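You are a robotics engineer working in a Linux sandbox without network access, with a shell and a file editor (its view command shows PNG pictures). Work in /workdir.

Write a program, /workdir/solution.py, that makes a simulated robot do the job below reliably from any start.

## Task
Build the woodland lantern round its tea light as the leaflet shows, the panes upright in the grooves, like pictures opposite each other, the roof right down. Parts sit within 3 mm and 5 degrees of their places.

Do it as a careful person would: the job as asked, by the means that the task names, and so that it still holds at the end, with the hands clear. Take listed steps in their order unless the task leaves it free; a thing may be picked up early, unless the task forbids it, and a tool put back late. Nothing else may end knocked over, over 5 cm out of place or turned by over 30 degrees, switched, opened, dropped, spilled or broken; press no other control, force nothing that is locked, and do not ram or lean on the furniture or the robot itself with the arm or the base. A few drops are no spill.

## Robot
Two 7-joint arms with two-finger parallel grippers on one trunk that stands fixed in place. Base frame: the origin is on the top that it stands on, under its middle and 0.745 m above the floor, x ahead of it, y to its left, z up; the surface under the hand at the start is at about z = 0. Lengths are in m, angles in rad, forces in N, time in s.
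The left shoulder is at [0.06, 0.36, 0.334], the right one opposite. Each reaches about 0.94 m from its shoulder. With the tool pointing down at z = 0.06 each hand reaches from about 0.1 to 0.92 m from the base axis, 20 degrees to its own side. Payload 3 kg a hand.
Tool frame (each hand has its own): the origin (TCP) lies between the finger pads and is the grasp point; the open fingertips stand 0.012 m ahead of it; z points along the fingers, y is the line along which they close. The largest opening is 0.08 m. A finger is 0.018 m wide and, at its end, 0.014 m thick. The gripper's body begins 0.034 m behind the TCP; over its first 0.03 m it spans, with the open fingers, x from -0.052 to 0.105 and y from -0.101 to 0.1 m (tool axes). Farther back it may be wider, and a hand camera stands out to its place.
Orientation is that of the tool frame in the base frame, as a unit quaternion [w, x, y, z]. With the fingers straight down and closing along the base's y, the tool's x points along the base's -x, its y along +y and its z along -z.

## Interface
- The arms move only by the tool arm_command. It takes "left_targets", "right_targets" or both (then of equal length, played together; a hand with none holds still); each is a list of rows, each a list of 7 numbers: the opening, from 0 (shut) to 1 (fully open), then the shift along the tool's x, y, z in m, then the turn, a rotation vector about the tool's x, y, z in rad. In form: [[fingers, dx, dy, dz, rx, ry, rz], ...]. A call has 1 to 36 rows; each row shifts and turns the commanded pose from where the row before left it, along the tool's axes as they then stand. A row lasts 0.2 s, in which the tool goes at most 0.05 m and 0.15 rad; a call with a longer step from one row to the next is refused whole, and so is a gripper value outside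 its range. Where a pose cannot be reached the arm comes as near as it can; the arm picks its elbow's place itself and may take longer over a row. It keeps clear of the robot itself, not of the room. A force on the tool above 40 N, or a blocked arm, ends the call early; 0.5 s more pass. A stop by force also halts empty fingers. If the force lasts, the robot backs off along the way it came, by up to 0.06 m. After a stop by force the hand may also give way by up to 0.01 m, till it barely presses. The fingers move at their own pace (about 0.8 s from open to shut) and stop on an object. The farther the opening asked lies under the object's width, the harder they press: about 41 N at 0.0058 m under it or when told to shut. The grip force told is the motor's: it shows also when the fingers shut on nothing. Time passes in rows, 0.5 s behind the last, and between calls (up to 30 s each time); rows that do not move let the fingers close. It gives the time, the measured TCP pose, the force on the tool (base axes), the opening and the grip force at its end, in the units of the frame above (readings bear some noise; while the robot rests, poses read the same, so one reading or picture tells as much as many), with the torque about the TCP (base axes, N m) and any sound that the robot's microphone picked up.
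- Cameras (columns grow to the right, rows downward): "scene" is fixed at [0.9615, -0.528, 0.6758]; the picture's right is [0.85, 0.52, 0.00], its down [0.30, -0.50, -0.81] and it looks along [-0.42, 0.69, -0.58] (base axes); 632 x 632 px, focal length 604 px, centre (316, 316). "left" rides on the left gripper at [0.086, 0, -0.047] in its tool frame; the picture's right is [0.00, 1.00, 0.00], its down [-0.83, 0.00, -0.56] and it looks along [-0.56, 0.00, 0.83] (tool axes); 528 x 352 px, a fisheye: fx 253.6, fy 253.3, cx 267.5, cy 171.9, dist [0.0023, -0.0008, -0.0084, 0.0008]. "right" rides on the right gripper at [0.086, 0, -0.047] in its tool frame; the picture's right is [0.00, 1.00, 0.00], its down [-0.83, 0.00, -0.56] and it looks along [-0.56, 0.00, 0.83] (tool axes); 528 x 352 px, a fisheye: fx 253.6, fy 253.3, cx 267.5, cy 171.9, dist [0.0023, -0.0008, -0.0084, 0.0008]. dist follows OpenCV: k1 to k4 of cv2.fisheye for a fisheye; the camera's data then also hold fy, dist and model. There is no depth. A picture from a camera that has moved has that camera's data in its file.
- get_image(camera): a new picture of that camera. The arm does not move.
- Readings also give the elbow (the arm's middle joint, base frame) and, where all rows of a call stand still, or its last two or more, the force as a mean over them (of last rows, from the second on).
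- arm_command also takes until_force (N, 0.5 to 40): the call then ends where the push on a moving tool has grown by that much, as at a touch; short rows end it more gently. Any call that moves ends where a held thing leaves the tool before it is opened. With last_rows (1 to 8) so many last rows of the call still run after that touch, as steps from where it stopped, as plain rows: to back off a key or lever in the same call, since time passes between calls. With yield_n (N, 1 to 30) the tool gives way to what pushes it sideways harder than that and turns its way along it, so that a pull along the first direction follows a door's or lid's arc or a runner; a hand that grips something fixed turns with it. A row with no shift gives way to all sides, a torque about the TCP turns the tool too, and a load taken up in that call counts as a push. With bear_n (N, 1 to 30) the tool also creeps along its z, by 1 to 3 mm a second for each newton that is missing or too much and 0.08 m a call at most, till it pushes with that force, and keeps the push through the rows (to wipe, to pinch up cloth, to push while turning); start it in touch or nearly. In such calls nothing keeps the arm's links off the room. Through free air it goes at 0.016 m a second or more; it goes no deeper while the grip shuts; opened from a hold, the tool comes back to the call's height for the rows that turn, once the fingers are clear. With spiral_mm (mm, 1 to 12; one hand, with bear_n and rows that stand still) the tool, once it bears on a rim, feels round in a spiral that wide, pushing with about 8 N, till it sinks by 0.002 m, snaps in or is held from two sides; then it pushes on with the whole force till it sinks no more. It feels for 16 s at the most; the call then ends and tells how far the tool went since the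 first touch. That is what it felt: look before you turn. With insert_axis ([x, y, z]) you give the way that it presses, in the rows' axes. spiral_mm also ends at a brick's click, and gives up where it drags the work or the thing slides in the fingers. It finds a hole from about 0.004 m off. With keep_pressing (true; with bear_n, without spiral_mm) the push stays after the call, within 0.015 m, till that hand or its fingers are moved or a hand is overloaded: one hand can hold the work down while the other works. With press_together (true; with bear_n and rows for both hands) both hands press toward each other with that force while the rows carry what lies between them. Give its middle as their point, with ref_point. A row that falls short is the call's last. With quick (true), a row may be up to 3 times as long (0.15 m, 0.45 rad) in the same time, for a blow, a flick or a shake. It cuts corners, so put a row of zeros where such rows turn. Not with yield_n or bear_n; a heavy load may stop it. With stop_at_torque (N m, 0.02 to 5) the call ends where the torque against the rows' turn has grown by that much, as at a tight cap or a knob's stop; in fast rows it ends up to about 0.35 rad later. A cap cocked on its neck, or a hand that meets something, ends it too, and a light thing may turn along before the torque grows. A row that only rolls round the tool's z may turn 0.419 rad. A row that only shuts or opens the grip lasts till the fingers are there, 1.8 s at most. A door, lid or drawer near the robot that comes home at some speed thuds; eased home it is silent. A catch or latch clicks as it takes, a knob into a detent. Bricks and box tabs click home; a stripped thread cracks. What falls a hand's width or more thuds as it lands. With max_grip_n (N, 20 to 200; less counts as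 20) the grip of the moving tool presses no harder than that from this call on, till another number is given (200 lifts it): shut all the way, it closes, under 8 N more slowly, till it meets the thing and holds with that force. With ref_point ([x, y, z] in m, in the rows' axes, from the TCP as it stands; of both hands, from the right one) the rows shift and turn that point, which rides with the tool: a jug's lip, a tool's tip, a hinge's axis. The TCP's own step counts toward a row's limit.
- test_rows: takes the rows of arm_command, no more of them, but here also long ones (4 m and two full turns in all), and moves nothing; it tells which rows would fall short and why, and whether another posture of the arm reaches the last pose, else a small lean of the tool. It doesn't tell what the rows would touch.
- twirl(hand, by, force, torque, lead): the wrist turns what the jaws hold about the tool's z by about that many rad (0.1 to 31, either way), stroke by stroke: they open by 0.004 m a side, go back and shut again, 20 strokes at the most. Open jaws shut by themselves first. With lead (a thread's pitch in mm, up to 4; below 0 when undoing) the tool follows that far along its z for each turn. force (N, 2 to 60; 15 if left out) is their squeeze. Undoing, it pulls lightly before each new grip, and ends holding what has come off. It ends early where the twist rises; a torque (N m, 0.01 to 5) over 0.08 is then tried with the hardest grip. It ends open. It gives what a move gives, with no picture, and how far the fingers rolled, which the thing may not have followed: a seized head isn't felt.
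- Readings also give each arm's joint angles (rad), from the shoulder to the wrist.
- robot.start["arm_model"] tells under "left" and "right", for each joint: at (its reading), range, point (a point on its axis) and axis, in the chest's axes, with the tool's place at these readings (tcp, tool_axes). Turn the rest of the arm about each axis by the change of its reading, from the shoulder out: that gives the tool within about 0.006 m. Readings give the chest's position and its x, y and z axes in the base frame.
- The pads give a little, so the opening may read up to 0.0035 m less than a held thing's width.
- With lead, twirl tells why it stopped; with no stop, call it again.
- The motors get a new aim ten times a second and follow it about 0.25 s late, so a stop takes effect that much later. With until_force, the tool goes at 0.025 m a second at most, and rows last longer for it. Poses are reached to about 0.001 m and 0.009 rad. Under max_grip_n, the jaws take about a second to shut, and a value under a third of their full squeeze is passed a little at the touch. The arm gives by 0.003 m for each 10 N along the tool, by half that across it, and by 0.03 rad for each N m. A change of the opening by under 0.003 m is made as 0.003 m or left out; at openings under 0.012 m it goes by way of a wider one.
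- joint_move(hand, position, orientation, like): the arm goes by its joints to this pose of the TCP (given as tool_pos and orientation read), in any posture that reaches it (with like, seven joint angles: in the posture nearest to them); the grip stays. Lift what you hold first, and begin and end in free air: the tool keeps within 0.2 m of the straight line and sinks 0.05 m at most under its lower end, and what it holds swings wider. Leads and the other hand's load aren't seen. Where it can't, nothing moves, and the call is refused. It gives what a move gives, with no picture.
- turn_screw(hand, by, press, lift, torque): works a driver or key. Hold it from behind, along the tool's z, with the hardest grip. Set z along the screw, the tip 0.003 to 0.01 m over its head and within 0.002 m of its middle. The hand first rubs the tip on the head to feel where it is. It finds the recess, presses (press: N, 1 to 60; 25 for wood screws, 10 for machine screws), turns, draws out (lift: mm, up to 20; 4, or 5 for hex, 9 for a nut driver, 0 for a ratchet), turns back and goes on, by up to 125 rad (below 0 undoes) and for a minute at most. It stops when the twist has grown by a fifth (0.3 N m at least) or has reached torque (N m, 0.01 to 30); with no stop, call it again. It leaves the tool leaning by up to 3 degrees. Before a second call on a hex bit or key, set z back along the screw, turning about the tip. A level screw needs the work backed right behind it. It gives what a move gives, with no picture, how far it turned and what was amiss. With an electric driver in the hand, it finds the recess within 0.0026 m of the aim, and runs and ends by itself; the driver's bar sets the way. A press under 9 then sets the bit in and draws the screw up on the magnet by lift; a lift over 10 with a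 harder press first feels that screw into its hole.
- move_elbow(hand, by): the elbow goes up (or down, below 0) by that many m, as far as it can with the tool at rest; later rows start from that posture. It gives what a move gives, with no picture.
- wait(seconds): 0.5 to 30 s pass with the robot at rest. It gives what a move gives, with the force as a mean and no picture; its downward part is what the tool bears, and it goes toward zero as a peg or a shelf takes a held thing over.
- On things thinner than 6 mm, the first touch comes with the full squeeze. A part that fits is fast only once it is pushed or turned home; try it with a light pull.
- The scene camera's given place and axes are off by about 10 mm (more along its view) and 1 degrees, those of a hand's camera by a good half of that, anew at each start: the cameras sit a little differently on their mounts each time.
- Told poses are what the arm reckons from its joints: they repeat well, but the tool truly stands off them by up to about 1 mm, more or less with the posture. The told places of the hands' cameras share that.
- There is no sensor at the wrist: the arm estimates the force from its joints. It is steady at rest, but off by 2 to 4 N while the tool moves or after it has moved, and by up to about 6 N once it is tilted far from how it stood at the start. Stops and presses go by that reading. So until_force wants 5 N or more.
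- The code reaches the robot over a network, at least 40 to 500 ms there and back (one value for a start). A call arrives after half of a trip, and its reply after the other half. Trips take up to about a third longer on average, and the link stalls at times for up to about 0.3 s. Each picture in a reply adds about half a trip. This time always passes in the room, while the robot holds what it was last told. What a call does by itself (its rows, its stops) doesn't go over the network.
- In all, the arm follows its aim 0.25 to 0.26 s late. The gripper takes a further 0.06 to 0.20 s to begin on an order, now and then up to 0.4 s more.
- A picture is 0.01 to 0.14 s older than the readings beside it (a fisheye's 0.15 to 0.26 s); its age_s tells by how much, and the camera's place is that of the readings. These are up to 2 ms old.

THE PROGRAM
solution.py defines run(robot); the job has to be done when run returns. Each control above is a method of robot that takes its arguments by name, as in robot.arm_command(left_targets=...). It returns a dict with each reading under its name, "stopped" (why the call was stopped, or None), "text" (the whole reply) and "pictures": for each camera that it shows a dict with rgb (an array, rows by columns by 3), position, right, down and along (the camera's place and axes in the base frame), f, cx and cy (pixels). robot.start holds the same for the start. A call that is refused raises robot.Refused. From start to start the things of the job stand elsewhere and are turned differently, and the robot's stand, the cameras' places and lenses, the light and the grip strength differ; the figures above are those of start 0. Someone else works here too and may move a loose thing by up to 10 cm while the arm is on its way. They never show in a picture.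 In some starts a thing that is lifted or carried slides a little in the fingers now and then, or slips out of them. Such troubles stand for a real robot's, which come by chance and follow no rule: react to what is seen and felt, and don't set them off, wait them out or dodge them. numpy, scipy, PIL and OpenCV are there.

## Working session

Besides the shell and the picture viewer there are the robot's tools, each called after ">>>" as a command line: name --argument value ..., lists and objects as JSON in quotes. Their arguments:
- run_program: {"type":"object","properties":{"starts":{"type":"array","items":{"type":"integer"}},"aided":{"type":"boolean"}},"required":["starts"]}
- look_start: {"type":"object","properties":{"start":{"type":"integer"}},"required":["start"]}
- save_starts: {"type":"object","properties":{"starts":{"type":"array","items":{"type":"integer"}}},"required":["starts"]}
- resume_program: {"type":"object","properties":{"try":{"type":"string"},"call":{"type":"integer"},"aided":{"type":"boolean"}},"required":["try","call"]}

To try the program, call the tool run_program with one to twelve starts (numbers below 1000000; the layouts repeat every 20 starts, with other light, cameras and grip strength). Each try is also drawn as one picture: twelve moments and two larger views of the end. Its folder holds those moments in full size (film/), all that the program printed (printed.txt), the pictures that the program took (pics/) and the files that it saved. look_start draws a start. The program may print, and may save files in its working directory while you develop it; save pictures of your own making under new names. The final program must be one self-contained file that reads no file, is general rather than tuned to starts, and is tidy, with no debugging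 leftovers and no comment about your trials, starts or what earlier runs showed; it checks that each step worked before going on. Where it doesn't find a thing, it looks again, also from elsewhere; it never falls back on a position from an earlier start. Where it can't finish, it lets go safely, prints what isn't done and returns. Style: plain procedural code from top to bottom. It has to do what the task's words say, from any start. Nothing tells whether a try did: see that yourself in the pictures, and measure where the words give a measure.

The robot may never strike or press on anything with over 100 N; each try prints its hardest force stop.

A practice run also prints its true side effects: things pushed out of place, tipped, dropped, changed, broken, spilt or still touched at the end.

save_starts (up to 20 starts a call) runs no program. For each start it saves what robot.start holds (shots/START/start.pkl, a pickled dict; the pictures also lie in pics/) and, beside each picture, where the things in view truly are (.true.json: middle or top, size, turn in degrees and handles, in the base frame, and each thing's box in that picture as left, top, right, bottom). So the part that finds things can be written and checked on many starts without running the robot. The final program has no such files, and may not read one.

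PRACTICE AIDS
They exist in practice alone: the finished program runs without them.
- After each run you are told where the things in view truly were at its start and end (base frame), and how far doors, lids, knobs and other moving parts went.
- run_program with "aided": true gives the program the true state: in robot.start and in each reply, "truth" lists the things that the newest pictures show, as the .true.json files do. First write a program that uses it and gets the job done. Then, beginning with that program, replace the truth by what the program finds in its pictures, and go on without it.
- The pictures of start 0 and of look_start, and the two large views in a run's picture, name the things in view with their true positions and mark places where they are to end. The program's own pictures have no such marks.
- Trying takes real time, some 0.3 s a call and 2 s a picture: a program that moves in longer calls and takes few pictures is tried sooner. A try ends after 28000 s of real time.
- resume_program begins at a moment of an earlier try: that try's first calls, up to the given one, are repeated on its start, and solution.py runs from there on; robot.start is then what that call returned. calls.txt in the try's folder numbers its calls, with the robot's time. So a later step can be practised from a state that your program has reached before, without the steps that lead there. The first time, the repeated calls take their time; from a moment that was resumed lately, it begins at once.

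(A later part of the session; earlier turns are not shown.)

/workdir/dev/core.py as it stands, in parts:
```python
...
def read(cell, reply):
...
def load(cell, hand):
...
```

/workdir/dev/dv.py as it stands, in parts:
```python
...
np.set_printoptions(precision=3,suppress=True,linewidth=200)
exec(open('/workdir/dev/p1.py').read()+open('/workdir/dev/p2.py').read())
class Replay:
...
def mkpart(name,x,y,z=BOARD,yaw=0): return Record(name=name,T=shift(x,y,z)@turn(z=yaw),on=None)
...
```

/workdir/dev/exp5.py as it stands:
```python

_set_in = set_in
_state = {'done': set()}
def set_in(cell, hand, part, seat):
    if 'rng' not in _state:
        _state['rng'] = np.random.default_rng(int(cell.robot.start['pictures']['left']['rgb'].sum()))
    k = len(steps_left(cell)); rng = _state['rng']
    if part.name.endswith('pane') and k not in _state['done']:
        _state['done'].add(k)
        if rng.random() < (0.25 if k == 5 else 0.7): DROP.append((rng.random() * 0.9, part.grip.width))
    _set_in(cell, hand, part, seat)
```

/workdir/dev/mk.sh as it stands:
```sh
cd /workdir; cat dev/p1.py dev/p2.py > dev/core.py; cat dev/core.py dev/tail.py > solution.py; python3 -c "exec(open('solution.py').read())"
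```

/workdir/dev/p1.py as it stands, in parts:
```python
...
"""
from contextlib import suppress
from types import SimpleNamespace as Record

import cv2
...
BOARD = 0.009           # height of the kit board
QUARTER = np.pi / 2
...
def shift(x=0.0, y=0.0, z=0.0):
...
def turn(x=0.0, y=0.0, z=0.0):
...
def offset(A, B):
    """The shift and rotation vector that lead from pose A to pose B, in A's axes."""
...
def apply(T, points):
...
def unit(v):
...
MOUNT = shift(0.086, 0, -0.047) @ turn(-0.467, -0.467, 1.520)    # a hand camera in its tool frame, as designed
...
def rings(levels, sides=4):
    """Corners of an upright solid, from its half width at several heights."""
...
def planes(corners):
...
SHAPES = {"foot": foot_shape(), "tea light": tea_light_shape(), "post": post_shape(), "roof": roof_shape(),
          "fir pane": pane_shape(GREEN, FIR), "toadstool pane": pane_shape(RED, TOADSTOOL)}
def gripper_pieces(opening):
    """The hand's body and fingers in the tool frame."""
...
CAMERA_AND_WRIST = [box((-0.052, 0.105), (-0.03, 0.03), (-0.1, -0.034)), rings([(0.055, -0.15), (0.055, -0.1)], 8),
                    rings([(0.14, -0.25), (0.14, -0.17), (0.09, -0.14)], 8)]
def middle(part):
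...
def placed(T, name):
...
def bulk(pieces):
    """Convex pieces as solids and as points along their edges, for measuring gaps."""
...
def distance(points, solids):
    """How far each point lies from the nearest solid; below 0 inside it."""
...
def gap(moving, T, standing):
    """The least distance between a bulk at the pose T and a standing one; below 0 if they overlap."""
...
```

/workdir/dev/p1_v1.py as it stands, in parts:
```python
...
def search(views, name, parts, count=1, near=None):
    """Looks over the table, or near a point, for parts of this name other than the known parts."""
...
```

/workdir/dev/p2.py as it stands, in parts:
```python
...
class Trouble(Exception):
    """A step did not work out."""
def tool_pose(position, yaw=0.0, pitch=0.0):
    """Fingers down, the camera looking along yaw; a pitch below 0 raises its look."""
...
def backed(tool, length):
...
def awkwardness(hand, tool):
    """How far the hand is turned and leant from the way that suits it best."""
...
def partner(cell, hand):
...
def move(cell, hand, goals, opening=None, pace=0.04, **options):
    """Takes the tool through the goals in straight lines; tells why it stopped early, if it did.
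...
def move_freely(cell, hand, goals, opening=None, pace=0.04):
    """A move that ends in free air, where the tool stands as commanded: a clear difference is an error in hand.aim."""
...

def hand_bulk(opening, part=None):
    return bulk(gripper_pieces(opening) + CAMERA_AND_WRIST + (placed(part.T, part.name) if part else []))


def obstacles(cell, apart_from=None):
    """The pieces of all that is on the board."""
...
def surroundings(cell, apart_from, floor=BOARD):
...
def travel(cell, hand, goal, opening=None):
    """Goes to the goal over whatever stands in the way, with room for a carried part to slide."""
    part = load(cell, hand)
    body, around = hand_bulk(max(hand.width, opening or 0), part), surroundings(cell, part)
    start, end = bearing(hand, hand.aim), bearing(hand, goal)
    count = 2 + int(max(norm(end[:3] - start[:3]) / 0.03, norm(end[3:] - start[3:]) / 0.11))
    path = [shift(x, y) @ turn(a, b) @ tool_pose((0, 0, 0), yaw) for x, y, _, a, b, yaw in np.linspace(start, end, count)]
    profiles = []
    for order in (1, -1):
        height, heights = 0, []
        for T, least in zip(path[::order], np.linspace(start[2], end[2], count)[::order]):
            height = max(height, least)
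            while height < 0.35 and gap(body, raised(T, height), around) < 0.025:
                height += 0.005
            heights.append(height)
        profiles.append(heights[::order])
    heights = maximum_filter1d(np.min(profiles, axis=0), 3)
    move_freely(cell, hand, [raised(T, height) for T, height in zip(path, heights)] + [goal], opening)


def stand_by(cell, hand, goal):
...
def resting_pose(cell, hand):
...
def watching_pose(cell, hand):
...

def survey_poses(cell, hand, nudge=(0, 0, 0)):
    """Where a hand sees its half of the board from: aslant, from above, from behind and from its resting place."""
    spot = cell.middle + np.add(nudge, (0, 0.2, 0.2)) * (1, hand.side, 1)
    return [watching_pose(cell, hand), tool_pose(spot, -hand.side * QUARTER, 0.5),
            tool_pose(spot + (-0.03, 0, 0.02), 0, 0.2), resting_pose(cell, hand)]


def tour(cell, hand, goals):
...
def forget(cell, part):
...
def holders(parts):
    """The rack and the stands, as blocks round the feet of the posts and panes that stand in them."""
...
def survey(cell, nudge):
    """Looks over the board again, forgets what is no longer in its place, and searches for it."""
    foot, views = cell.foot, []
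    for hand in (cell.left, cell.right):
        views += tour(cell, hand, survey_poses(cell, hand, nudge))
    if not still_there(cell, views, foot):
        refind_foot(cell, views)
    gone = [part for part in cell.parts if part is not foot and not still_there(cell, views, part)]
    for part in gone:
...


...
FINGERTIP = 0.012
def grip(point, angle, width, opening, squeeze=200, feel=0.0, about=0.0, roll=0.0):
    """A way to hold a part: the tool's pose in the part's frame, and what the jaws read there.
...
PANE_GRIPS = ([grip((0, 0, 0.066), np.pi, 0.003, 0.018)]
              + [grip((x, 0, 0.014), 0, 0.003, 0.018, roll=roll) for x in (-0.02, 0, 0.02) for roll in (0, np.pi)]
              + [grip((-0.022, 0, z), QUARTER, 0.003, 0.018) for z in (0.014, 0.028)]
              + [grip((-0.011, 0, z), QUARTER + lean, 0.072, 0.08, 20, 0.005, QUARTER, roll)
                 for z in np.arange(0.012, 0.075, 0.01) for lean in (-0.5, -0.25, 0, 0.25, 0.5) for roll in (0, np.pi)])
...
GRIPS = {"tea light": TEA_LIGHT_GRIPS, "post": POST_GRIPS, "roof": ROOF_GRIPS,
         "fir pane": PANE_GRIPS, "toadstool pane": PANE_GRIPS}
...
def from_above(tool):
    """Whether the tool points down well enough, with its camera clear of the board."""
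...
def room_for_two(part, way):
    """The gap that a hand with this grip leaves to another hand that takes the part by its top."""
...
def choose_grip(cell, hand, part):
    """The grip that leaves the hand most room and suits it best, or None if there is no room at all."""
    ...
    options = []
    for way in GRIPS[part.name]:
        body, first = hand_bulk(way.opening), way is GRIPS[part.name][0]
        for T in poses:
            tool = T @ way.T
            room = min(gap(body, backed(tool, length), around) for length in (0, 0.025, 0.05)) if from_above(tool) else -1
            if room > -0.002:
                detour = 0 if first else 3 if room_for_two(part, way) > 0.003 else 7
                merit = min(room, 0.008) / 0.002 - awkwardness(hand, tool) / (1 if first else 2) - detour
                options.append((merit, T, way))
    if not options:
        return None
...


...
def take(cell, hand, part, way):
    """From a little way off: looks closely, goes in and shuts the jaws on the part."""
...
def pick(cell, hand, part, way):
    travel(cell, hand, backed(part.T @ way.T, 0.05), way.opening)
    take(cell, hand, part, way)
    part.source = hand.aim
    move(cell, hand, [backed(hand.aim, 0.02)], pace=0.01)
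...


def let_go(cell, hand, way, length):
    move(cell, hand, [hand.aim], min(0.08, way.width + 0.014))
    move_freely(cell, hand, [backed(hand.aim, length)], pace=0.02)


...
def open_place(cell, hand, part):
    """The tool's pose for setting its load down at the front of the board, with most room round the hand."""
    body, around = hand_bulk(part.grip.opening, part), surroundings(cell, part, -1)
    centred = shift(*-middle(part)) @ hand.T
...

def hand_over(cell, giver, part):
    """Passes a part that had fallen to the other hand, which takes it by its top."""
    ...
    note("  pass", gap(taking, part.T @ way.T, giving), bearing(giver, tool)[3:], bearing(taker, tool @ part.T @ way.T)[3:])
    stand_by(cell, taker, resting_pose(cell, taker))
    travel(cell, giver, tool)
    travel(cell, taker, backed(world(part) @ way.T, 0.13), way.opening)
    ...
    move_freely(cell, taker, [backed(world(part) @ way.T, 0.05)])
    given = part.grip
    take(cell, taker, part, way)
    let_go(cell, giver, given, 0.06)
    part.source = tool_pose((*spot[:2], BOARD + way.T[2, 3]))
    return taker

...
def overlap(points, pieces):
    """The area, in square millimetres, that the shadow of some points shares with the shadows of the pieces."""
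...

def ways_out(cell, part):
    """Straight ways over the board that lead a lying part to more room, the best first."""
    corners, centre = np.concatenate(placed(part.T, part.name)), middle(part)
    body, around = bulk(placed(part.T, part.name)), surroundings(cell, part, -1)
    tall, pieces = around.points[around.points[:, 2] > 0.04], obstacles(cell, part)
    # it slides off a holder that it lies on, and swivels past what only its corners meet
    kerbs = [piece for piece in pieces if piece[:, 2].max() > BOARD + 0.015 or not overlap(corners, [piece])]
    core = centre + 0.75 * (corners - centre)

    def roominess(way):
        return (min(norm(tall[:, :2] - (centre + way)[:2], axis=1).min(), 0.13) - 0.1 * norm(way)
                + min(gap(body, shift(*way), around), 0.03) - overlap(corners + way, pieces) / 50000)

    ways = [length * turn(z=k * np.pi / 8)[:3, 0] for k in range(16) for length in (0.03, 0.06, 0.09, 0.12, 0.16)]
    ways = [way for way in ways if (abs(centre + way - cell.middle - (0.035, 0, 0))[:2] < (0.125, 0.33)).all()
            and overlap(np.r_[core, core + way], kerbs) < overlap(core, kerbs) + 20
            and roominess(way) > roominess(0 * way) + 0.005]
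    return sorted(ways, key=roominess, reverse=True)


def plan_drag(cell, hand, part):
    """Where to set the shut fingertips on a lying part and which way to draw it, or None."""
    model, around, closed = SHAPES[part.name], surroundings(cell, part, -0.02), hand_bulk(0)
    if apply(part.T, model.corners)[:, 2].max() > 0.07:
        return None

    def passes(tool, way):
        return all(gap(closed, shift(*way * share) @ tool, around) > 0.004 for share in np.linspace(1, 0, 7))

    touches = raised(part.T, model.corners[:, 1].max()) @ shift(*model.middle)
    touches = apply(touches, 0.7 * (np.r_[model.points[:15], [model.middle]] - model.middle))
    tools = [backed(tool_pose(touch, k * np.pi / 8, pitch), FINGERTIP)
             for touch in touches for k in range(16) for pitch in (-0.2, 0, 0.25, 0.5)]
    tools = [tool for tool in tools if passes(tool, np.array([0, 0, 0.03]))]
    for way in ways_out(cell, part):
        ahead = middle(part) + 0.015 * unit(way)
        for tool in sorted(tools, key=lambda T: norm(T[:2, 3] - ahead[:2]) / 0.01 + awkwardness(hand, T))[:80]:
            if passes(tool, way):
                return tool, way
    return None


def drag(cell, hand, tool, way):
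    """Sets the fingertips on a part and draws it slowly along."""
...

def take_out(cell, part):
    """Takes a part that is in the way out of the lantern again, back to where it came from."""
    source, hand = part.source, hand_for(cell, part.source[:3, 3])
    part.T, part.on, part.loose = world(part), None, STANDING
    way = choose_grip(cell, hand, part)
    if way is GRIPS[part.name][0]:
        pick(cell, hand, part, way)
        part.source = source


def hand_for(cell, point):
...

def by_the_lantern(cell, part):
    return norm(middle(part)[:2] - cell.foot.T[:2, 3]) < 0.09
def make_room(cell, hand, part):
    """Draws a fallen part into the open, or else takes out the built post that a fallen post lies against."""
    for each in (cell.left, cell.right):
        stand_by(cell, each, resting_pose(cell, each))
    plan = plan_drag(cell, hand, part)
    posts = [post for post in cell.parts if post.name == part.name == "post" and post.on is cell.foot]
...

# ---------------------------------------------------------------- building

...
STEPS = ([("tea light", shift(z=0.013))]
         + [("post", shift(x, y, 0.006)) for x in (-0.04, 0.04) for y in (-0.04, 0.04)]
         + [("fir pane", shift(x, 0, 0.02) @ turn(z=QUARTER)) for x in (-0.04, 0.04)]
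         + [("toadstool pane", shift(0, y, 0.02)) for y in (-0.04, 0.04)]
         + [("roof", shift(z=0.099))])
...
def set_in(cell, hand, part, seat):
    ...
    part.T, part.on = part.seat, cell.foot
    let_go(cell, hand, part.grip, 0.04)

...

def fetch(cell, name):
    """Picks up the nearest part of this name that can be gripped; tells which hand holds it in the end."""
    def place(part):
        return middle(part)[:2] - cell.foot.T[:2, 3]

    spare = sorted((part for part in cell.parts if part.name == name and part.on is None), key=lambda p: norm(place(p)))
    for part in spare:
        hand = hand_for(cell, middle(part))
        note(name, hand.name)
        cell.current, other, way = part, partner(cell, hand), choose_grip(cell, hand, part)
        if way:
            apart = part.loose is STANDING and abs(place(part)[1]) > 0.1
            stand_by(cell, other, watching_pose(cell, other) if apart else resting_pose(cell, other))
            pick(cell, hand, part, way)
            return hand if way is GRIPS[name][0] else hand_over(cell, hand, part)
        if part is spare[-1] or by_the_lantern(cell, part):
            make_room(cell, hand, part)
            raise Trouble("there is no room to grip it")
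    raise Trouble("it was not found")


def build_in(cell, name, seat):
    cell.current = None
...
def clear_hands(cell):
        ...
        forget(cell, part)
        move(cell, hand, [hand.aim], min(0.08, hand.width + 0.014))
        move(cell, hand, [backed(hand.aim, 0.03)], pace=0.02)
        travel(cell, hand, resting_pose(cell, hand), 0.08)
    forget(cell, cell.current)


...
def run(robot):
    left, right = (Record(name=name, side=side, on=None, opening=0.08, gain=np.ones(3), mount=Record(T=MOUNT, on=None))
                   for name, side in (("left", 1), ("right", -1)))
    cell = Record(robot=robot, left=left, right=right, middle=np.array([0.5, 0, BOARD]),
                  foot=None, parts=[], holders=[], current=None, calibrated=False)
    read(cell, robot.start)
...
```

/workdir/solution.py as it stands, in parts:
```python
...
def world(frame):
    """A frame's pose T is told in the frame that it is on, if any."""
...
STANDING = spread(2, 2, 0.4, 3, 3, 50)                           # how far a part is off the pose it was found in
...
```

```bash
cd /workdir && cat > /tmp/q.py <<'E'
exec(open('/workdir/dev/dv.py').read())
import re,collections
for f in sorted(glob.glob('/workdir/runs/0[12]*/log.pkl')):
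    run=f.split('/')[-2]
    if int(run[:3])<13: continue
    L=pickle.load(open(f,'rb')); W={'left':[],'right':[]}; C=collections.Counter()
    for i,(k,kw,r) in enumerate(L):
        if k!='arm_command': continue
        for l in r['text'].splitlines():
            m=re.search(r'(left|right) hand out of reach.*?\(row \d+: ([^;]*);',l)
            if m: C[m.group(1)[0]+':'+m.group(2)[:45]]+=1
        for h,s in (('left',1),('right',-1)):
            if h+'_targets' in kw and abs(r[h+'_tool_pos'][2]-.179)<.002 and abs(abs(r[h+'_orientation'][2])-.43)<.01: W[h].append((round(s*r[h+'_elbow'][1]*100),round(r[h+'_elbow'][2]*100)))
    if C or run[:3] in('022',) or run in('013_start20','013_start21'): print(run,dict(C),'R',W['right'][:9],'L',W['left'][:6])
E
python3 /tmp/q.py | cut -c1-330
```

```text
013_start21 {} R [(43, 54), (37, 56), (49, 48)] L [(43, 57), (55, 47)]
018_start65 {'l:the arm is stretched': 2, 'l:joint 3 at its end (1 is at the shoulder)': 1} R [(44, 53), (41, 54), (41, 54), (41, 54), (37, 55)] L [(41, 52), (21, 52), (21, 52)]
018_start66 {'l:joint 1, 2, 5 at its end (1 is at the shoulde': 3, "l:the arm would meet the robot's body": 1} R [(38, 50), (35, 52), (35, 52), (35, 52)] L [(43, 55), (25, 52), (25, 53), (25, 53), (25, 53), (25, 53)]
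019_start66 {'r:the arm would meet the other arm': 1, 'r:joint 1 at its end (1 is at the shoulder)': 2, "r:the arm would meet the robot's body": 2} R [(38, 50), (35, 52), (32, 53), (32, 53), (32, 53), (22, 52), (44, 44), (46, 40), (46, 40)] L [(44, 54), (41, 55), (25, 52), (24, 52), (24, 52), (24, 52)]
020_start72 {'r:joint 1, 2 at its end (1 is at the shoulder)': 2} R [(44, 51), (41, 53), (41, 53), (41, 53), (37, 54), (53, 37), (52, 36), (53, 37)] L [(43, 52), (40, 53), (39, 54), (39, 54), (35, 55), (31, 55)]
022_start78 {} R [(41, 59), (39, 60), (45, 58), (43, 58), (37, 60), (35, 60), (35, 61), (34, 61), (32, 61)] L [(41, 60), (55, 49), (55, 49), (54, 50), (57, 43), (58, 41)]
022_start79 {} R [(44, 51), (40, 53), (41, 53), (37, 55), (32, 55)] L [(44, 52), (42, 53), (42, 53), (42, 52), (38, 54), (38, 54)]
022_start80 {} R [(43, 54), (39, 56), (40, 55), (34, 57), (31, 58), (28, 57), (53, 40), (53, 37), (53, 37)] L [(43, 57), (44, 57), (44, 57), (44, 56), (41, 58), (41, 58)]
022_start81 {} R [(41, 55), (37, 56), (37, 56), (34, 57), (31, 58), (28, 57), (24, 57), (48, 49), (53, 37)] L [(43, 57), (44, 57), (44, 57), (44, 57), (41, 58), (36, 59)]
022_start82 {'l:the arm would meet the other arm': 38} R [(43, 50), (39, 52), (38, 53), (28, 54), (23, 53), (22, 53), (22, 52), (21, 52), (14, 45)] L [(44, 54), (45, 53), (45, 53), (44, 53), (41, 54), (37, 55)]
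022_start83 {} R [(41, 58), (38, 59), (38, 59), (38, 59), (36, 60), (36, 60), (36, 60), (33, 60), (33, 60)] L [(38, 61), (38, 61), (36, 61), (34, 61), (44, 59), (46, 58)]
```

```bash
cd /workdir && python3 - <<'E'
s=open('dev/p2.py').read()
def rep(a,b):
    global s
    assert s.count(a)==1,(s.count(a),a)
    s=s.replace(a,b)
a=s.index('def ways_out('); b=s.index('def drag(cell')
s=s[:a]+'''def ways_out(cell, part):
    """Points on a lying part and straight ways to draw it by them to more room on the board, the best first.

    The part trails behind the point, so only a lane of its width has to be free; it slides off a holder that it is on.
    """
    model, centre, pieces = SHAPES[part.name], middle(part), obstacles(cell, part)
    kerbs = [piece for piece in pieces if piece[:, 2].max() > 0.025 or not overlap(apply(part.T, model.corners), [piece])]
    solids = surroundings(cell, part, -1).solids
    lane = np.array(rings([(0.8 * model.corners[:, 0].max(), 0)], 8))
    rim = np.r_[model.points[:15] - model.middle, [(0, 0, 0)]]

    def roominess(point):
        return min(distance((*point[:2], 0.11), solids), 0.12) + min(distance((*point[:2], 0.015), solids), 0.06) / 2

    options = []
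    for lever in 0.7 * rim @ part.T[:3, :3].T:
        start = centre + lever
        for way in (length * turn(z=k * np.pi / 8)[:3, 0] for k in range(16) for length in (0.03, 0.06, 0.1, 0.15, 0.2)):
            end = start + way - norm(lever) * unit(lever + way)
            gain = roominess(end) - roominess(centre) - 0.1 * norm(way)
            if (gain > 0 and way @ lever >= 0 and (abs(start + way - cell.middle - (0.035, 0, 0))[:2] < (0.14, 0.34)).all()
                    and overlap(start + np.r_[lane, lane + way], kerbs) < overlap(start + lane, kerbs) + 20):
                options.append((gain, tuple(start + (0, 0, model.corners[:, 1].max())), way))
    return [option[1:] for option in sorted(options, key=lambda option: -option[0])]


def plan_drag(cell, hand, part):
    """A pose in which the shut fingertips touch a lying part and a way along which the hand can draw it, or None."""
    around, closed, tools = surroundings(cell, part, -0.02), hand_bulk(0), {}
    if apply(part.T, SHAPES[part.name].corners)[:, 2].max() > 0.07:
        return None

    def passes(tool, way):
        return all(gap(closed, shift(*way * share) @ tool, around) > 0.004 for share in np.linspace(1, 0, 7))

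    for touch, way in ways_out(cell, part):
        if touch not in tools:
            poses = [backed(tool_pose(touch, k * np.pi / 8, pitch), FINGERTIP)
                     for k in range(16) for pitch in (-0.2, 0, 0.25, 0.5)]
            tools[touch] = sorted((T for T in poses if passes(T, np.array([0, 0, 0.03]))), key=lambda T: awkwardness(hand, T))
        for tool in tools[touch]:
            if passes(tool, way):
                return tool, way
    return None


'''+s[b:]
a=s.index('              + [grip((x, 0, 0.014), 0, 0.003'); b=s.index('              + [grip((-0.011, 0, z)')
s=s[:a]+'''              + [grip((x, 0, z), angle, 0.003, 0.018) for x in (0, -0.024, 0.024)
                 for z, angle in ((0.014, 0), (-0.005, 0), (0.087, np.pi))]
              + [grip((x, 0, z), QUARTER, 0.003, 0.018, roll=roll)
                 for x in (-0.022, -0.041) for z in (0.012, 0.03, 0.05, 0.07) for roll in (0, np.pi)]
'''+s[b:]
rep('''        body, first = hand_bulk(way.opening), way is GRIPS[part.name][0]
        for T in poses:
            tool = T @ way.T
            room = min(gap(body, backed(tool, length), around) for length in (0, 0.025, 0.05)) if from_above(tool) else -1
            if room > -0.002:
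                detour = 0 if first else 3 if room_for_two(part, way) > 0.003 else 7
                merit = min(room, 0.008) / 0.002 - awkwardness(hand, tool) / (1 if first else 2) - detour
                options.append((merit, T, way))
''','''        first = way is GRIPS[part.name][0]
        for T in (T for T in poses if from_above(T @ way.T)):
            tool, opened, shut = T @ way.T, hand_bulk(way.opening), hand_bulk(way.width)
            room = min(gap(shut, tool, around), *(gap(opened, backed(tool, length), around) for length in (0, 0.025, 0.05)))
            if room > -0.002:
                detour = 0 if first else 3 if room_for_two(part, way) > 0.003 else 7
                failures = sum(norm(tool[:3, 3] - place) < 0.01 for place in cell.tried)
                merit = min(room, 0.008) / 0.002 - awkwardness(hand, tool) / (1 if first else 2) - detour - 4 * failures
                options.append((merit, T, way))
''')
rep('''    travel(cell, hand, backed(part.T @ way.T, 0.05), way.opening)
    take(cell, hand, part, way)
''','''    cell.tried.append((part.T @ way.T)[:3, 3])
    travel(cell, hand, backed(part.T @ way.T, 0.05), way.opening)
    take(cell, hand, part, way)
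    cell.tried.pop()
''')
rep("holders=[]","holders=[], tried=[]")
rep('''def hand_bulk(opening, part=None):
    return bulk(gripper_pieces(opening) + CAMERA_AND_WRIST + (placed(part.T, part.name) if part else []))
''','''@cache
def hand_bulk(opening):
    return bulk(gripper_pieces(opening) + CAMERA_AND_WRIST)


def loaded_bulk(opening, part):
    return bulk(gripper_pieces(opening) + CAMERA_AND_WRIST + (placed(part.T, part.name) if part else []))
''')
rep("hand_bulk(max(hand.width, opening or 0), part)","loaded_bulk(max(hand.width, opening or 0), part)")
rep("hand_bulk(part.grip.opening, part)","loaded_bulk(part.grip.opening, part)")
rep('''def survey_poses(''','''def rest(cell, hand):
    """Takes the open hand to its resting place, and the arm, whose elbow wanders, back to its first posture."""
    goal = resting_pose(cell, hand)
    stand_by(cell, hand, goal)
    x, y, z, w = Rotation.from_matrix(goal[:3, :3]).as_quat().tolist()
    with suppress(cell.robot.Refused):
        read(cell, cell.robot.joint_move(hand=hand.name, position=goal[:3, 3].tolist(), orientation=[w, x, y, z], like=hand.posture))
        note("  rest", hand.name, offset(goal, hand.T) * 1e3, np.array(_REC.log[-1][2][hand.name + "_joint angles"]), _REC.log[-1][2]["stopped"])
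        hand.aim = goal
    move_freely(cell, hand, [goal], 0.08)


def survey_poses(''')
rep('''        views += tour(cell, hand, survey_poses(cell, hand, nudge))
''','''        views += tour(cell, hand, survey_poses(cell, hand, nudge))
        rest(cell, hand)
''')
rep("    stand_by(cell, taker, resting_pose(cell, taker))\n","    rest(cell, taker)\n")
rep('''    let_go(cell, giver, given, 0.06)
''','''    let_go(cell, giver, given, 0.06)
    rest(cell, giver)
''')
rep('''    for each in (cell.left, cell.right):
        stand_by(cell, each, resting_pose(cell, each))
    plan''','''    rest(cell, cell.left)
    rest(cell, cell.right)
    plan''')
rep('''        move(cell, hand, [hand.aim], min(0.08, hand.width + 0.014))
        move(cell, hand, [backed(hand.aim, 0.03)], pace=0.02)
        travel(cell, hand, resting_pose(cell, hand), 0.08)
    forget(cell, cell.current)
''','''        with suppress(Trouble):     # the other arm may still be in the way
            let_go(cell, hand, hand.width, 0.03)
            stand_by(cell, hand, resting_pose(cell, hand))
    rest(cell, cell.left)
    rest(cell, cell.right)
    forget(cell, cell.current)
''')
rep('''def let_go(cell, hand, way, length):
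    move(cell, hand, [hand.aim], min(0.08, way.width + 0.014))''','''def let_go(cell, hand, width, length):
    move(cell, hand, [hand.aim], min(0.08, width + 0.014))''')
rep("let_go(cell, giver, given, 0.06)","let_go(cell, giver, giver.width, 0.06)")
rep("    given = part.grip\n","")
rep("let_go(cell, hand, part.grip, 0.04)","let_go(cell, hand, part.grip.width, 0.04)")
rep('''    left, right = (Record(name=name, side=side, on=None, opening=0.08, gain=np.ones(3), mount=Record(T=MOUNT, on=None))
''','''    left, right = (Record(name=name, side=side, on=None, opening=0.08, gain=np.ones(3), mount=Record(T=MOUNT, on=None),
                          posture=list(robot.start[name + "_joint angles"]))
''')
open('dev/p2.py','w').write(s)
s=open('dev/p1.py').read()
rep("from contextlib import suppress\n","from contextlib import suppress\nfrom functools import cache\n")
open('dev/p1.py','w').write(s)
E
python3 --version
cat > dev/t10.py <<'E'
exec(open('/workdir/dev/dv.py').read())
from multiprocessing import Pool
from scipy.optimize import linprog
def note(*a,**k): pass
def mk(k):
    left, right = (Record(name=name, side=side, on=None) for name, side in (("left", 1), ("right", -1)))
    F=np.array([.49,0,BOARD]); foot=mkpart('foot',*F[:2]); cell=Record(left=left,right=right,foot=foot,middle=F,parts=[foot,mkpart('roof',F[0]+.06,F[1]+.3)],tried=[])
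    panes=[mkpart(n+' pane',F[0]+x,F[1]+y,yaw=QUARTER) for n,x,y in (('fir',-.075,-.165),('fir',.02,-.27),('toadstool',.02,-.165),('toadstool',-.075,-.27))]
    posts=[mkpart('post',F[0]-.08,F[1]+.146+.046*i) for i in range(4)]
    cell.holders=holders(panes+posts); part=(posts+panes)[k]; src=part.T[:3,3].copy(); dst=F+STEPS[1+k][1][:3,3]
    built=4 if k<4 else 6 if k<6 else 8
    cell.parts+=[Record(name=n,T=T,seat=T,on=foot) for n,T in STEPS[:built]]+(panes if k<4 else panes[2:] if k<6 else [])
    return cell,part,src,dst
def settle(cell,part,xy,yaw):
    S=[planes(p) for p in obstacles(cell,part)]; m=SHAPES[part.name]; w,t,h=m.corners.max(0)
    g=np.array([(x,0,z) for x in np.linspace(-w,w,10) for z in np.linspace(-h/2,h/2,13)])
    base=turn(z=yaw)@turn(x=QUARTER); P=apply(base,g)+(*xy,0); H=np.full(len(P),BOARD); H[P[:,0]<cell.middle[0]-.12]=0
    for z in np.arange(.011,.12,.002): H[distance(np.c_[P[:,:2],np.full(len(P),z)],S)<0]=z
    if H.max()>.04 or P[:,0].min()<cell.middle[0]-.155: return None
    r=linprog([0,0,1],A_ub=-np.c_[P[:,:2]-xy,np.ones(len(P))],b_ub=-H,bounds=[(-.6,.6)]*2+[(None,None)]).x
    return shift(*xy,r[2]+t)@turn(np.arctan(r[1]),-np.arctan(r[0]),0)@base@shift(z=-h/2)
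def one(seed):
    rng=np.random.default_rng(seed); k=seed%8
    while True:
        cell,part,src,dst=mk(k)
        xy=(src+(dst-src)*np.clip(rng.uniform(-.3,1.2),0,1))[:2]+rng.normal(0,.045,2); yaw=rng.uniform(0,2*np.pi)
        T=settle(cell,part,xy,yaw)
        if T is not None and not (abs(xy-cell.middle[:2])<.06).all(): break
    hist=[]; xy0=xy.copy(); cell.parts.append(part)
    for n in range(5):
        part.T=T; hand=hand_for(cell,middle(part))
        way=choose_grip(cell,hand,part)
        if way: return seed,k,xy0-cell.middle[:2],'ok',hist+['carry']*int(room_for_two(part,way)<.003)
        t=time.time(); plan=plan_drag(cell,hand,part)
        if not plan: return seed,k,xy0-cell.middle[:2],'STUCK',hist,len(ways_out(cell,part)),round(time.time()-t)
        tip=apply(plan[0],(0,0,FINGERTIP))[:2]; w=plan[1][:2]; L=tip-xy
        hist.append((*(w*1e3).round().astype(int).tolist(),round(time.time()-t)))
        if norm(L)>.002:
            for s in np.linspace(0,1,20): L2=norm(L)*unit(tip+w*s-xy); xy=tip+w*s-L2
            yaw+=np.arctan2(L2[1],L2[0])-np.arctan2(L[1],L[0])
        else: xy=xy+w
        T=settle(cell,part,xy,yaw)
        if T is None: return seed,k,xy0-cell.middle[:2],'BAD',hist,0
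    return seed,k,xy0-cell.middle[:2],'LOOP',hist,0
if __name__=='__main__':
    R=Pool().map(one,range(int(sys.argv[1])),1)
    for r in R:
        if r[3]!='ok' or len(r[4])>1: print(*r)
    for k in range(8): print(k,[sum(r[1]==k and r[3]=='ok' and len(r[4])==n for r in R) for n in range(4)],'fail',sum(r[1]==k and r[3]!='ok' for r in R))
E
time OMP_NUM_THREADS=1 OPENBLAS_NUM_THREADS=1 python3 dev/t10.py 200
```

```text
Python 3.13.15
0 0 [-0.116  0.022] STUCK [] 16 2
4 4 [-0.054 -0.092] STUCK [] 30 3
8 0 [-0.049 -0.083] STUCK [] 53 4
12 4 [-0.025 -0.119] STUCK [] 76 4
13 5 [-0.099  0.042] STUCK [] 9 2
24 0 [-0.068  0.071] STUCK [] 194 4
28 4 [-0.033 -0.165] STUCK [] 38 3
40 0 [-0.096 -0.036] STUCK [] 17 3
44 4 [-0.07 -0.15] STUCK [] 15 3
52 4 [-0.047 -0.169] STUCK [] 21 3
53 5 [-0.034 -0.092] STUCK [] 19 2
56 0 [-0.034  0.08 ] STUCK [] 196 4
60 4 [-0.085 -0.098] STUCK [] 55 2
64 0 [-0.048 -0.105] STUCK [] 130 3
66 2 [ 0.016 -0.062] STUCK [] 198 3
68 4 [-0.002 -0.086] STUCK [] 44 3
72 0 [-0.092  0.047] STUCK [] 56 4
76 4 [-0.102 -0.078] STUCK [] 0 1
84 4 [-0.063 -0.14 ] STUCK [] 8 2
88 0 [-0.104  0.097] STUCK [] 67 3
92 4 [-0.099 -0.126] STUCK [] 3 2
97 1 [-0.121  0.17 ] ok [(11, -28, 2), (92, 38, 3)]
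100 4 [-0.063 -0.118] STUCK [] 25 3
106 2 [-0.126  0.236] ok [(21, 21, 2), (185, -77, 1)]
115 3 [-0.078  0.067] STUCK [] 186 3
119 7 [-0.097 -0.098] ok [(42, -42, 2), 'carry']
120 0 [-0.1    0.022] STUCK [] 28 2
124 4 [-0.024 -0.098] STUCK [] 16 3
132 4 [-0.099  0.021] STUCK [] 1 1
136 0 [-0.048 -0.09 ] STUCK [] 52 2
137 1 [-0.073  0.014] STUCK [] 72 3
144 0 [-0.072 -0.029] STUCK [] 95 4
146 2 [ 0.02  -0.107] STUCK [] 280 4
148 4 [-0.069 -0.109] STUCK [(0, -30, 2)] 16 3
176 0 [-0.021 -0.064] STUCK [] 177 3
177 1 [-0.12   0.075] STUCK [] 7 2
181 5 [-0.02  -0.093] STUCK [] 25 3
196 4 [-0.027 -0.195] STUCK [] 31 3
0 [10, 3, 0, 0] fail 12
1 [19, 3, 1, 0] fail 2
2 [19, 3, 1, 0] fail 2
3 [19, 5, 0, 0] fail 1
4 [0, 10, 0, 0] fail 15
5 [9, 13, 0, 0] fail 3
6 [14, 11, 0, 0] fail 0
7 [14, 10, 1, 0] fail 0
real	2m8.145s
user	4m12.001s
sys	0m0.161s
```

```bash
cd /workdir && python3 - <<'E'
s=open('dev/p2.py').read()
def rep(a,b):
    global s
    assert s.count(a)==1,(s.count(a),a)
    s=s.replace(a,b)
a=s.index('def by_the_lantern('); b=s.index('# ---------------------------------------------------------------- building')
s=s[:a]+'''def post_in_the_way(cell, hand, part):
    """The built post nearest to a fallen post, if the hand could get at that without the built ones."""
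    built = [post for post in cell.parts if post.name == part.name == "post" and post.on is cell.foot]
    bare = Record(**{**vars(cell), "parts": [other for other in cell.parts if all(other is not post for post in built)]})
    if built and (choose_grip(bare, hand, part) or plan_drag(bare, hand, part)):
        solids = bulk(placed(part.T, part.name)).solids
        return min(built, key=lambda post: distance(apply(world(post), (0, 0, 0.03)), solids))
    return None


def make_room(cell, hand, part):
    """Draws a fallen part into the open, or takes out a post that is in the way; tells whether it could."""
    plan = plan_drag(cell, hand, part)
    post = None if plan else post_in_the_way(cell, hand, part)
    if not plan and not post:
        return False
    rest(cell, cell.left)
    rest(cell, cell.right)
    if plan:
        drag(cell, hand, *plan)
    else:
        take_out(cell, post)
    return True


'''+s[b:]
rep('''def take_out(cell, part):
    """Takes a part that is in the way out of the lantern again, back to where it came from."""
    source, hand = part.source, hand_for(cell, part.source[:3, 3])
    part.T, part.on, part.loose = world(part), None, STANDING
    way = choose_grip(cell, hand, part)
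    if way is GRIPS[part.name][0]:
        pick(cell, hand, part, way)
        part.source = source
''','''def take_out(cell, post):
    """Takes a post out of the lantern again; it is to be set down where it came from."""
    source, hand = post.source, hand_for(cell, post.source[:3, 3])
    cell.current, post.T, post.on, post.loose = post, world(post), None, STANDING
    way = choose_grip(cell, hand, post)
    if way:
        pick(cell, hand, post, way)
        post.source = source
''')
a=s.index('def fetch(cell'); b=s.index('def build_in(')
s=s[:a]+'''def fetch(cell, name):
    """Picks up a part of this name, a fallen one first or else the nearest; tells which hand holds it in the end."""
    def place(part):
        return middle(part)[:2] - cell.foot.T[:2, 3]

    spare = [part for part in cell.parts if part.name == name and part.on is None]
    for part in sorted(spare, key=lambda part: (part.loose is STANDING, norm(place(part)))):
        hand = hand_for(cell, middle(part))
        note(name, hand.name)
        cell.current, other, way = part, partner(cell, hand), choose_grip(cell, hand, part)
        if way:
            apart = part.loose is STANDING and abs(place(part)[1]) > 0.1
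            stand_by(cell, other, watching_pose(cell, other) if apart else resting_pose(cell, other))
            pick(cell, hand, part, way)
            return hand if way is GRIPS[name][0] else hand_over(cell, hand, part)
        if make_room(cell, hand, part):
            break
    raise Trouble("there is no room to grip it" if spare else "it was not found")


'''+s[b:]
open('dev/p2.py','w').write(s)
E
sh dev/mk.sh && cat dev/exp5.py >> solution.py
```

```text
(no output)
```

>>> run_program --starts '[78,80,81,82,83,84]' --aided true

```text
start 78: the program ran to its end; ended at 1153 s after 543 calls; force stops 0; side effects: none; picture: runs/023_start78/film.png
truly, at the start (base frame, m): electric tea light middle [0.565, 0.091, 0.028], turned 168.0 degrees; grooved post middle [0.36, 0.146, 0.059], turned 90.0 degrees; grooved post middle [0.36, 0.192, 0.059], turned 90.0 degrees; grooved post middle [0.36, 0.238, 0.059], turned 90.0 degrees; grooved post middle [0.36, 0.284, 0.059], turned 90.0 degrees; fir pane middle [0.365, -0.165, 0.05], turned 90.0 degrees; toadstool pane middle [0.365, -0.27, 0.05], turned 90.0 degrees; toadstool pane middle [0.46, -0.165, 0.05], turned 90.0 degrees; fir pane middle [0.46, -0.27, 0.05], turned 90.0 degrees; lantern roof middle [0.544, 0.325, 0.036], turned 55.0 degrees; lantern foot middle [0.44, 0.0, 0.019], turned 90.0 degrees; lantern kit board middle [0.475, 0.0, 0.012], turned 90.0 degrees
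truly, at the end (base frame, m): grooved post middle [0.4, -0.041, 0.065], turned -178.0 degrees; grooved post middle [0.399, 0.039, 0.065], turned -179.0 degrees; grooved post middle [0.48, -0.04, 0.065], turned -179.0 degrees; grooved post middle [0.479, 0.04, 0.065], turned 91.0 degrees; toadstool pane middle [0.441, -0.041, 0.07], turned 1.0 degrees; fir pane middle [0.48, 0.0, 0.07], turned 91.0 degrees; lantern roof middle [0.439, -0.001, 0.135], turned 91.0 degrees; lantern foot middle [0.439, 0.0, 0.019], turned 91.0 degrees; lantern kit board middle [0.475, -0.001, 0.012], turned 90.0 degrees; lantern leaflet middle [0.18, -0.063, 0.133], turned 88.0 degrees
539   gauge [1. 1. 0.76 0.47] seat [-0.3 -0.1 -0.1 -2.4 4. 0.3]
541 done
 calls 541 cpu 181

start 80: the program ran to its end; ended at 685 s after 421 calls; force stops 0; side effects: none; picture: runs/023_start80/film.png
truly, at the start (base frame, m): electric tea light middle [0.667, 0.159, 0.028], turned 166.0 degrees; grooved post middle [0.41, 0.196, 0.059], turned 90.0 degrees; grooved post middle [0.41, 0.242, 0.059], turned 90.0 degrees; grooved post middle [0.41, 0.288, 0.059], turned 90.0 degrees; grooved post middle [0.41, 0.334, 0.059], turned 90.0 degrees; fir pane middle [0.415, -0.115, 0.05], turned 90.0 degrees; toadstool pane middle [0.415, -0.22, 0.05], turned 90.0 degrees; toadstool pane middle [0.51, -0.115, 0.05], turned 90.0 degrees; fir pane middle [0.51, -0.22, 0.05], turned 90.0 degrees; lantern roof middle [0.555, 0.374, 0.036], turned 161.0 degrees; lantern foot middle [0.49, 0.05, 0.019], turned 90.0 degrees; lantern kit board middle [0.525, 0.05, 0.012], turned 90.0 degrees; lantern leaflet middle [0.231, 0.014, 0.133], turned 87.0 degrees
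truly, at the end (base frame, m): grooved post middle [0.449, 0.01, 0.065], turned -180.0 degrees; grooved post middle [0.449, 0.09, 0.065], turned 180.0 degrees; grooved post middle [0.53, 0.01, 0.065], turned 180.0 degrees; grooved post middle [0.53, 0.09, 0.065], turned 90.0 degrees; toadstool pane middle [0.49, 0.01, 0.07], turned 0.0 degrees; toadstool pane middle [0.489, 0.09, 0.07], turned 0.0 degrees; fir pane middle [0.53, 0.05, 0.07], turned 90.0 degrees; lantern roof middle [0.49, 0.05, 0.135], turned -180.0 degrees; lantern foot middle [0.49, 0.05, 0.019], turned 90.0 degrees; lantern kit board middle [0.525, 0.05, 0.012], turned 90.0 degrees; lantern leaflet middle [0.231, 0.014, 0.133], turned 87.0 degrees
418   gauge [1. 1. 0.76 0.47] seat [-0.1 -0. -0.1 -2.1 2.1 0.9]
420 done
 calls 420 cpu 124

start 81: the program ran to its end; ended at 1259 s after 592 calls; force stops 0; side effects: none; picture: runs/023_start81/film.png
truly, at the start (base frame, m): electric tea light middle [0.61, 0.152, 0.028], turned -55.0 degrees; grooved post middle [0.41, 0.196, 0.059], turned 90.0 degrees; grooved post middle [0.41, 0.242, 0.059], turned 90.0 degrees; grooved post middle [0.41, 0.288, 0.059], turned 90.0 degrees; grooved post middle [0.41, 0.334, 0.059], turned 90.0 degrees; fir pane middle [0.415, -0.115, 0.05], turned 90.0 degrees; toadstool pane middle [0.415, -0.22, 0.05], turned 90.0 degrees; toadstool pane middle [0.51, -0.115, 0.05], turned 90.0 degrees; fir pane middle [0.51, -0.22, 0.05], turned 90.0 degrees; lantern roof middle [0.569, 0.382, 0.036], turned 71.0 degrees; lantern foot middle [0.49, 0.05, 0.019], turned 90.0 degrees; lantern kit board middle [0.525, 0.05, 0.012], turned 90.0 degrees; lantern leaflet middle [0.238, 0.039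, 0.133], turned 85.0 degrees
truly, at the end (base frame, m): grooved post middle [0.451, 0.01, 0.065], turned -180.0 degrees; grooved post middle [0.451, 0.09, 0.065], turned -180.0 degrees; grooved post middle [0.531, 0.01, 0.065], turned -180.0 degrees; grooved post middle [0.531, 0.09, 0.065], turned 91.0 degrees; toadstool pane middle [0.491, 0.09, 0.07], turned 0.0 degrees; toadstool pane middle [0.492, 0.01, 0.07], turned 0.0 degrees; fir pane middle [0.531, 0.05, 0.07], turned 90.0 degrees; lantern roof middle [0.491, 0.05, 0.135], turned 90.0 degrees; lantern foot middle [0.491, 0.05, 0.019], turned 90.0 degrees; lantern kit board middle [0.527, 0.05, 0.012], turned 90.0 degrees; lantern leaflet middle [0.238, 0.039, 0.133], turned 85.0 degrees
589   gauge [1. 1. 0.76 0.57] seat [0.2 0. 0.1 -0.7 -0. 1.1]
591 done
 calls 591 cpu 213

start 82: the program ran to its end; ended at 832 s after 514 calls; force stops 1, the hardest at 40 N; side effects: none; picture: runs/023_start82/film.png
truly, at the start (base frame, m): electric tea light middle [0.696, 0.191, 0.028], turned -111.0 degrees; grooved post middle [0.46, 0.196, 0.059], turned 90.0 degrees; grooved post middle [0.46, 0.242, 0.059], turned 90.0 degrees; grooved post middle [0.46, 0.288, 0.059], turned 90.0 degrees; grooved post middle [0.46, 0.334, 0.059], turned 90.0 degrees; fir pane middle [0.465, -0.115, 0.05], turned 90.0 degrees; toadstool pane middle [0.465, -0.22, 0.05], turned 90.0 degrees; toadstool pane middle [0.56, -0.115, 0.05], turned 90.0 degrees; fir pane middle [0.56, -0.22, 0.05], turned 90.0 degrees; lantern roof middle [0.631, 0.346, 0.036], turned 98.0 degrees; lantern leaflet middle [0.294, 0.081, 0.133], turned 88.0 degrees; lantern foot middle [0.54, 0.05, 0.019], turned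 90.0 degrees; lantern kit board middle [0.575, 0.05, 0.012], turned 90.0 degrees
truly, at the end (base frame, m): grooved post middle [0.501, 0.01, 0.065], turned -179.0 degrees; grooved post middle [0.5, 0.09, 0.065], turned -179.0 degrees; grooved post middle [0.581, 0.011, 0.065], turned -179.0 degrees; grooved post middle [0.58, 0.091, 0.065], turned 91.0 degrees; fir pane middle [0.5, 0.05, 0.07], turned 91.0 degrees; toadstool pane middle [0.54, 0.091, 0.07], turned 1.0 degrees; toadstool pane middle [0.541, 0.011, 0.07], turned 1.0 degrees; fir pane middle [0.58, 0.051, 0.07], turned 91.0 degrees; lantern roof middle [0.54, 0.051, 0.135], turned 91.0 degrees; lantern leaflet middle [0.294, 0.081, 0.133], turned 88.0 degrees; lantern foot middle [0.54, 0.05, 0.019], turned 91.0 degrees; lantern kit board middle [0.575, 0.05, 0.012], turned 90.0 degrees
510   gauge [1. 0.97 0.78 0.47] seat [-0.1 0.1 -0.2 -2.9 4.7 4.1]
512 done
 calls 512 cpu 155

start 83: the program ran to its end; ended at 1239 s after 599 calls; force stops 0; side effects: none; picture: runs/023_start83/film.png
truly, at the start (base frame, m): electric tea light middle [0.578, 0.217, 0.028], turned 100.0 degrees; grooved post middle [0.36, 0.196, 0.059], turned 90.0 degrees; grooved post middle [0.36, 0.242, 0.059], turned 90.0 degrees; grooved post middle [0.36, 0.288, 0.059], turned 90.0 degrees; grooved post middle [0.36, 0.334, 0.059], turned 90.0 degrees; fir pane middle [0.365, -0.115, 0.05], turned 90.0 degrees; toadstool pane middle [0.365, -0.22, 0.05], turned 90.0 degrees; toadstool pane middle [0.46, -0.115, 0.05], turned 90.0 degrees; fir pane middle [0.46, -0.22, 0.05], turned 90.0 degrees; lantern roof middle [0.45, 0.328, 0.036], turned -77.0 degrees; lantern foot middle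 [0.44, 0.05, 0.019], turned 90.0 degrees; lantern kit board middle [0.475, 0.05, 0.012], turned 90.0 degrees; lantern leaflet middle [0.189, -0.027, 0.133], turned 95.0 degrees
truly, at the end (base frame, m): grooved post middle [0.398, 0.012, 0.065], turned 180.0 degrees; grooved post middle [0.399, 0.092, 0.065], turned 180.0 degrees; grooved post middle [0.479, 0.011, 0.065], turned 179.0 degrees; grooved post middle [0.479, 0.091, 0.065], turned 90.0 degrees; toadstool pane middle [0.439, 0.012, 0.07], turned 0.0 degrees; fir pane middle [0.479, 0.051, 0.07], turned -90.0 degrees; lantern roof middle [0.439, 0.051, 0.135], turned 0.0 degrees; lantern foot middle [0.439, 0.051, 0.019], turned 90.0 degrees; lantern kit board middle [0.475, 0.05, 0.012], turned 90.0 degrees; lantern leaflet middle [0.189, -0.027, 0.133], turned 95.0 degrees
596   gauge [0.81 0.98 0.79 0.42] seat [0.1 -0.2 -0.2 -2.7 2.2 -5.2]
598 done
 calls 598 cpu 243

start 84: the program ran to its end; ended at 710 s after 441 calls; force stops 1, the hardest at 40 N; side effects: none; picture: runs/023_start84/film.png
truly, at the start (base frame, m): electric tea light middle [0.665, 0.186, 0.028], turned -130.0 degrees; grooved post middle [0.41, 0.146, 0.059], turned 90.0 degrees; grooved post middle [0.41, 0.192, 0.059], turned 90.0 degrees; grooved post middle [0.41, 0.238, 0.059], turned 90.0 degrees; grooved post middle [0.41, 0.284, 0.059], turned 90.0 degrees; fir pane middle [0.415, -0.165, 0.05], turned 90.0 degrees; toadstool pane middle [0.415, -0.27, 0.05], turned 90.0 degrees; toadstool pane middle [0.51, -0.165, 0.05], turned 90.0 degrees; fir pane middle [0.51, -0.27, 0.05], turned 90.0 degrees; lantern roof middle [0.557, 0.344, 0.036], turned -151.0 degrees; lantern foot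 middle [0.49, 0.0, 0.019], turned 90.0 degrees; lantern kit board middle [0.525, 0.0, 0.012], turned 90.0 degrees
truly, at the end (base frame, m): grooved post middle [0.45, -0.039, 0.065], turned -180.0 degrees; grooved post middle [0.45, 0.041, 0.065], turned -180.0 degrees; grooved post middle [0.53, -0.04, 0.065], turned -180.0 degrees; grooved post middle [0.53, 0.041, 0.065], turned 90.0 degrees; toadstool pane middle [0.49, -0.039, 0.07], turned 0.0 degrees; fir pane middle [0.53, 0.001, 0.07], turned 90.0 degrees; lantern roof middle [0.49, 0.0, 0.135], turned -90.0 degrees; lantern leaflet middle [0.241, 0.041, 0.133], turned 89.0 degrees; lantern foot middle [0.49, 0.0, 0.019], turned 90.0 degrees; lantern kit board middle [0.525, 0.0, 0.012], turned 90.0 degrees
438   gauge [0.76 0.98 0.75 0.48] seat [-0.2 0.1 -0. -3.3 4. -4.9]
440 done
 calls 440 cpu 137
```

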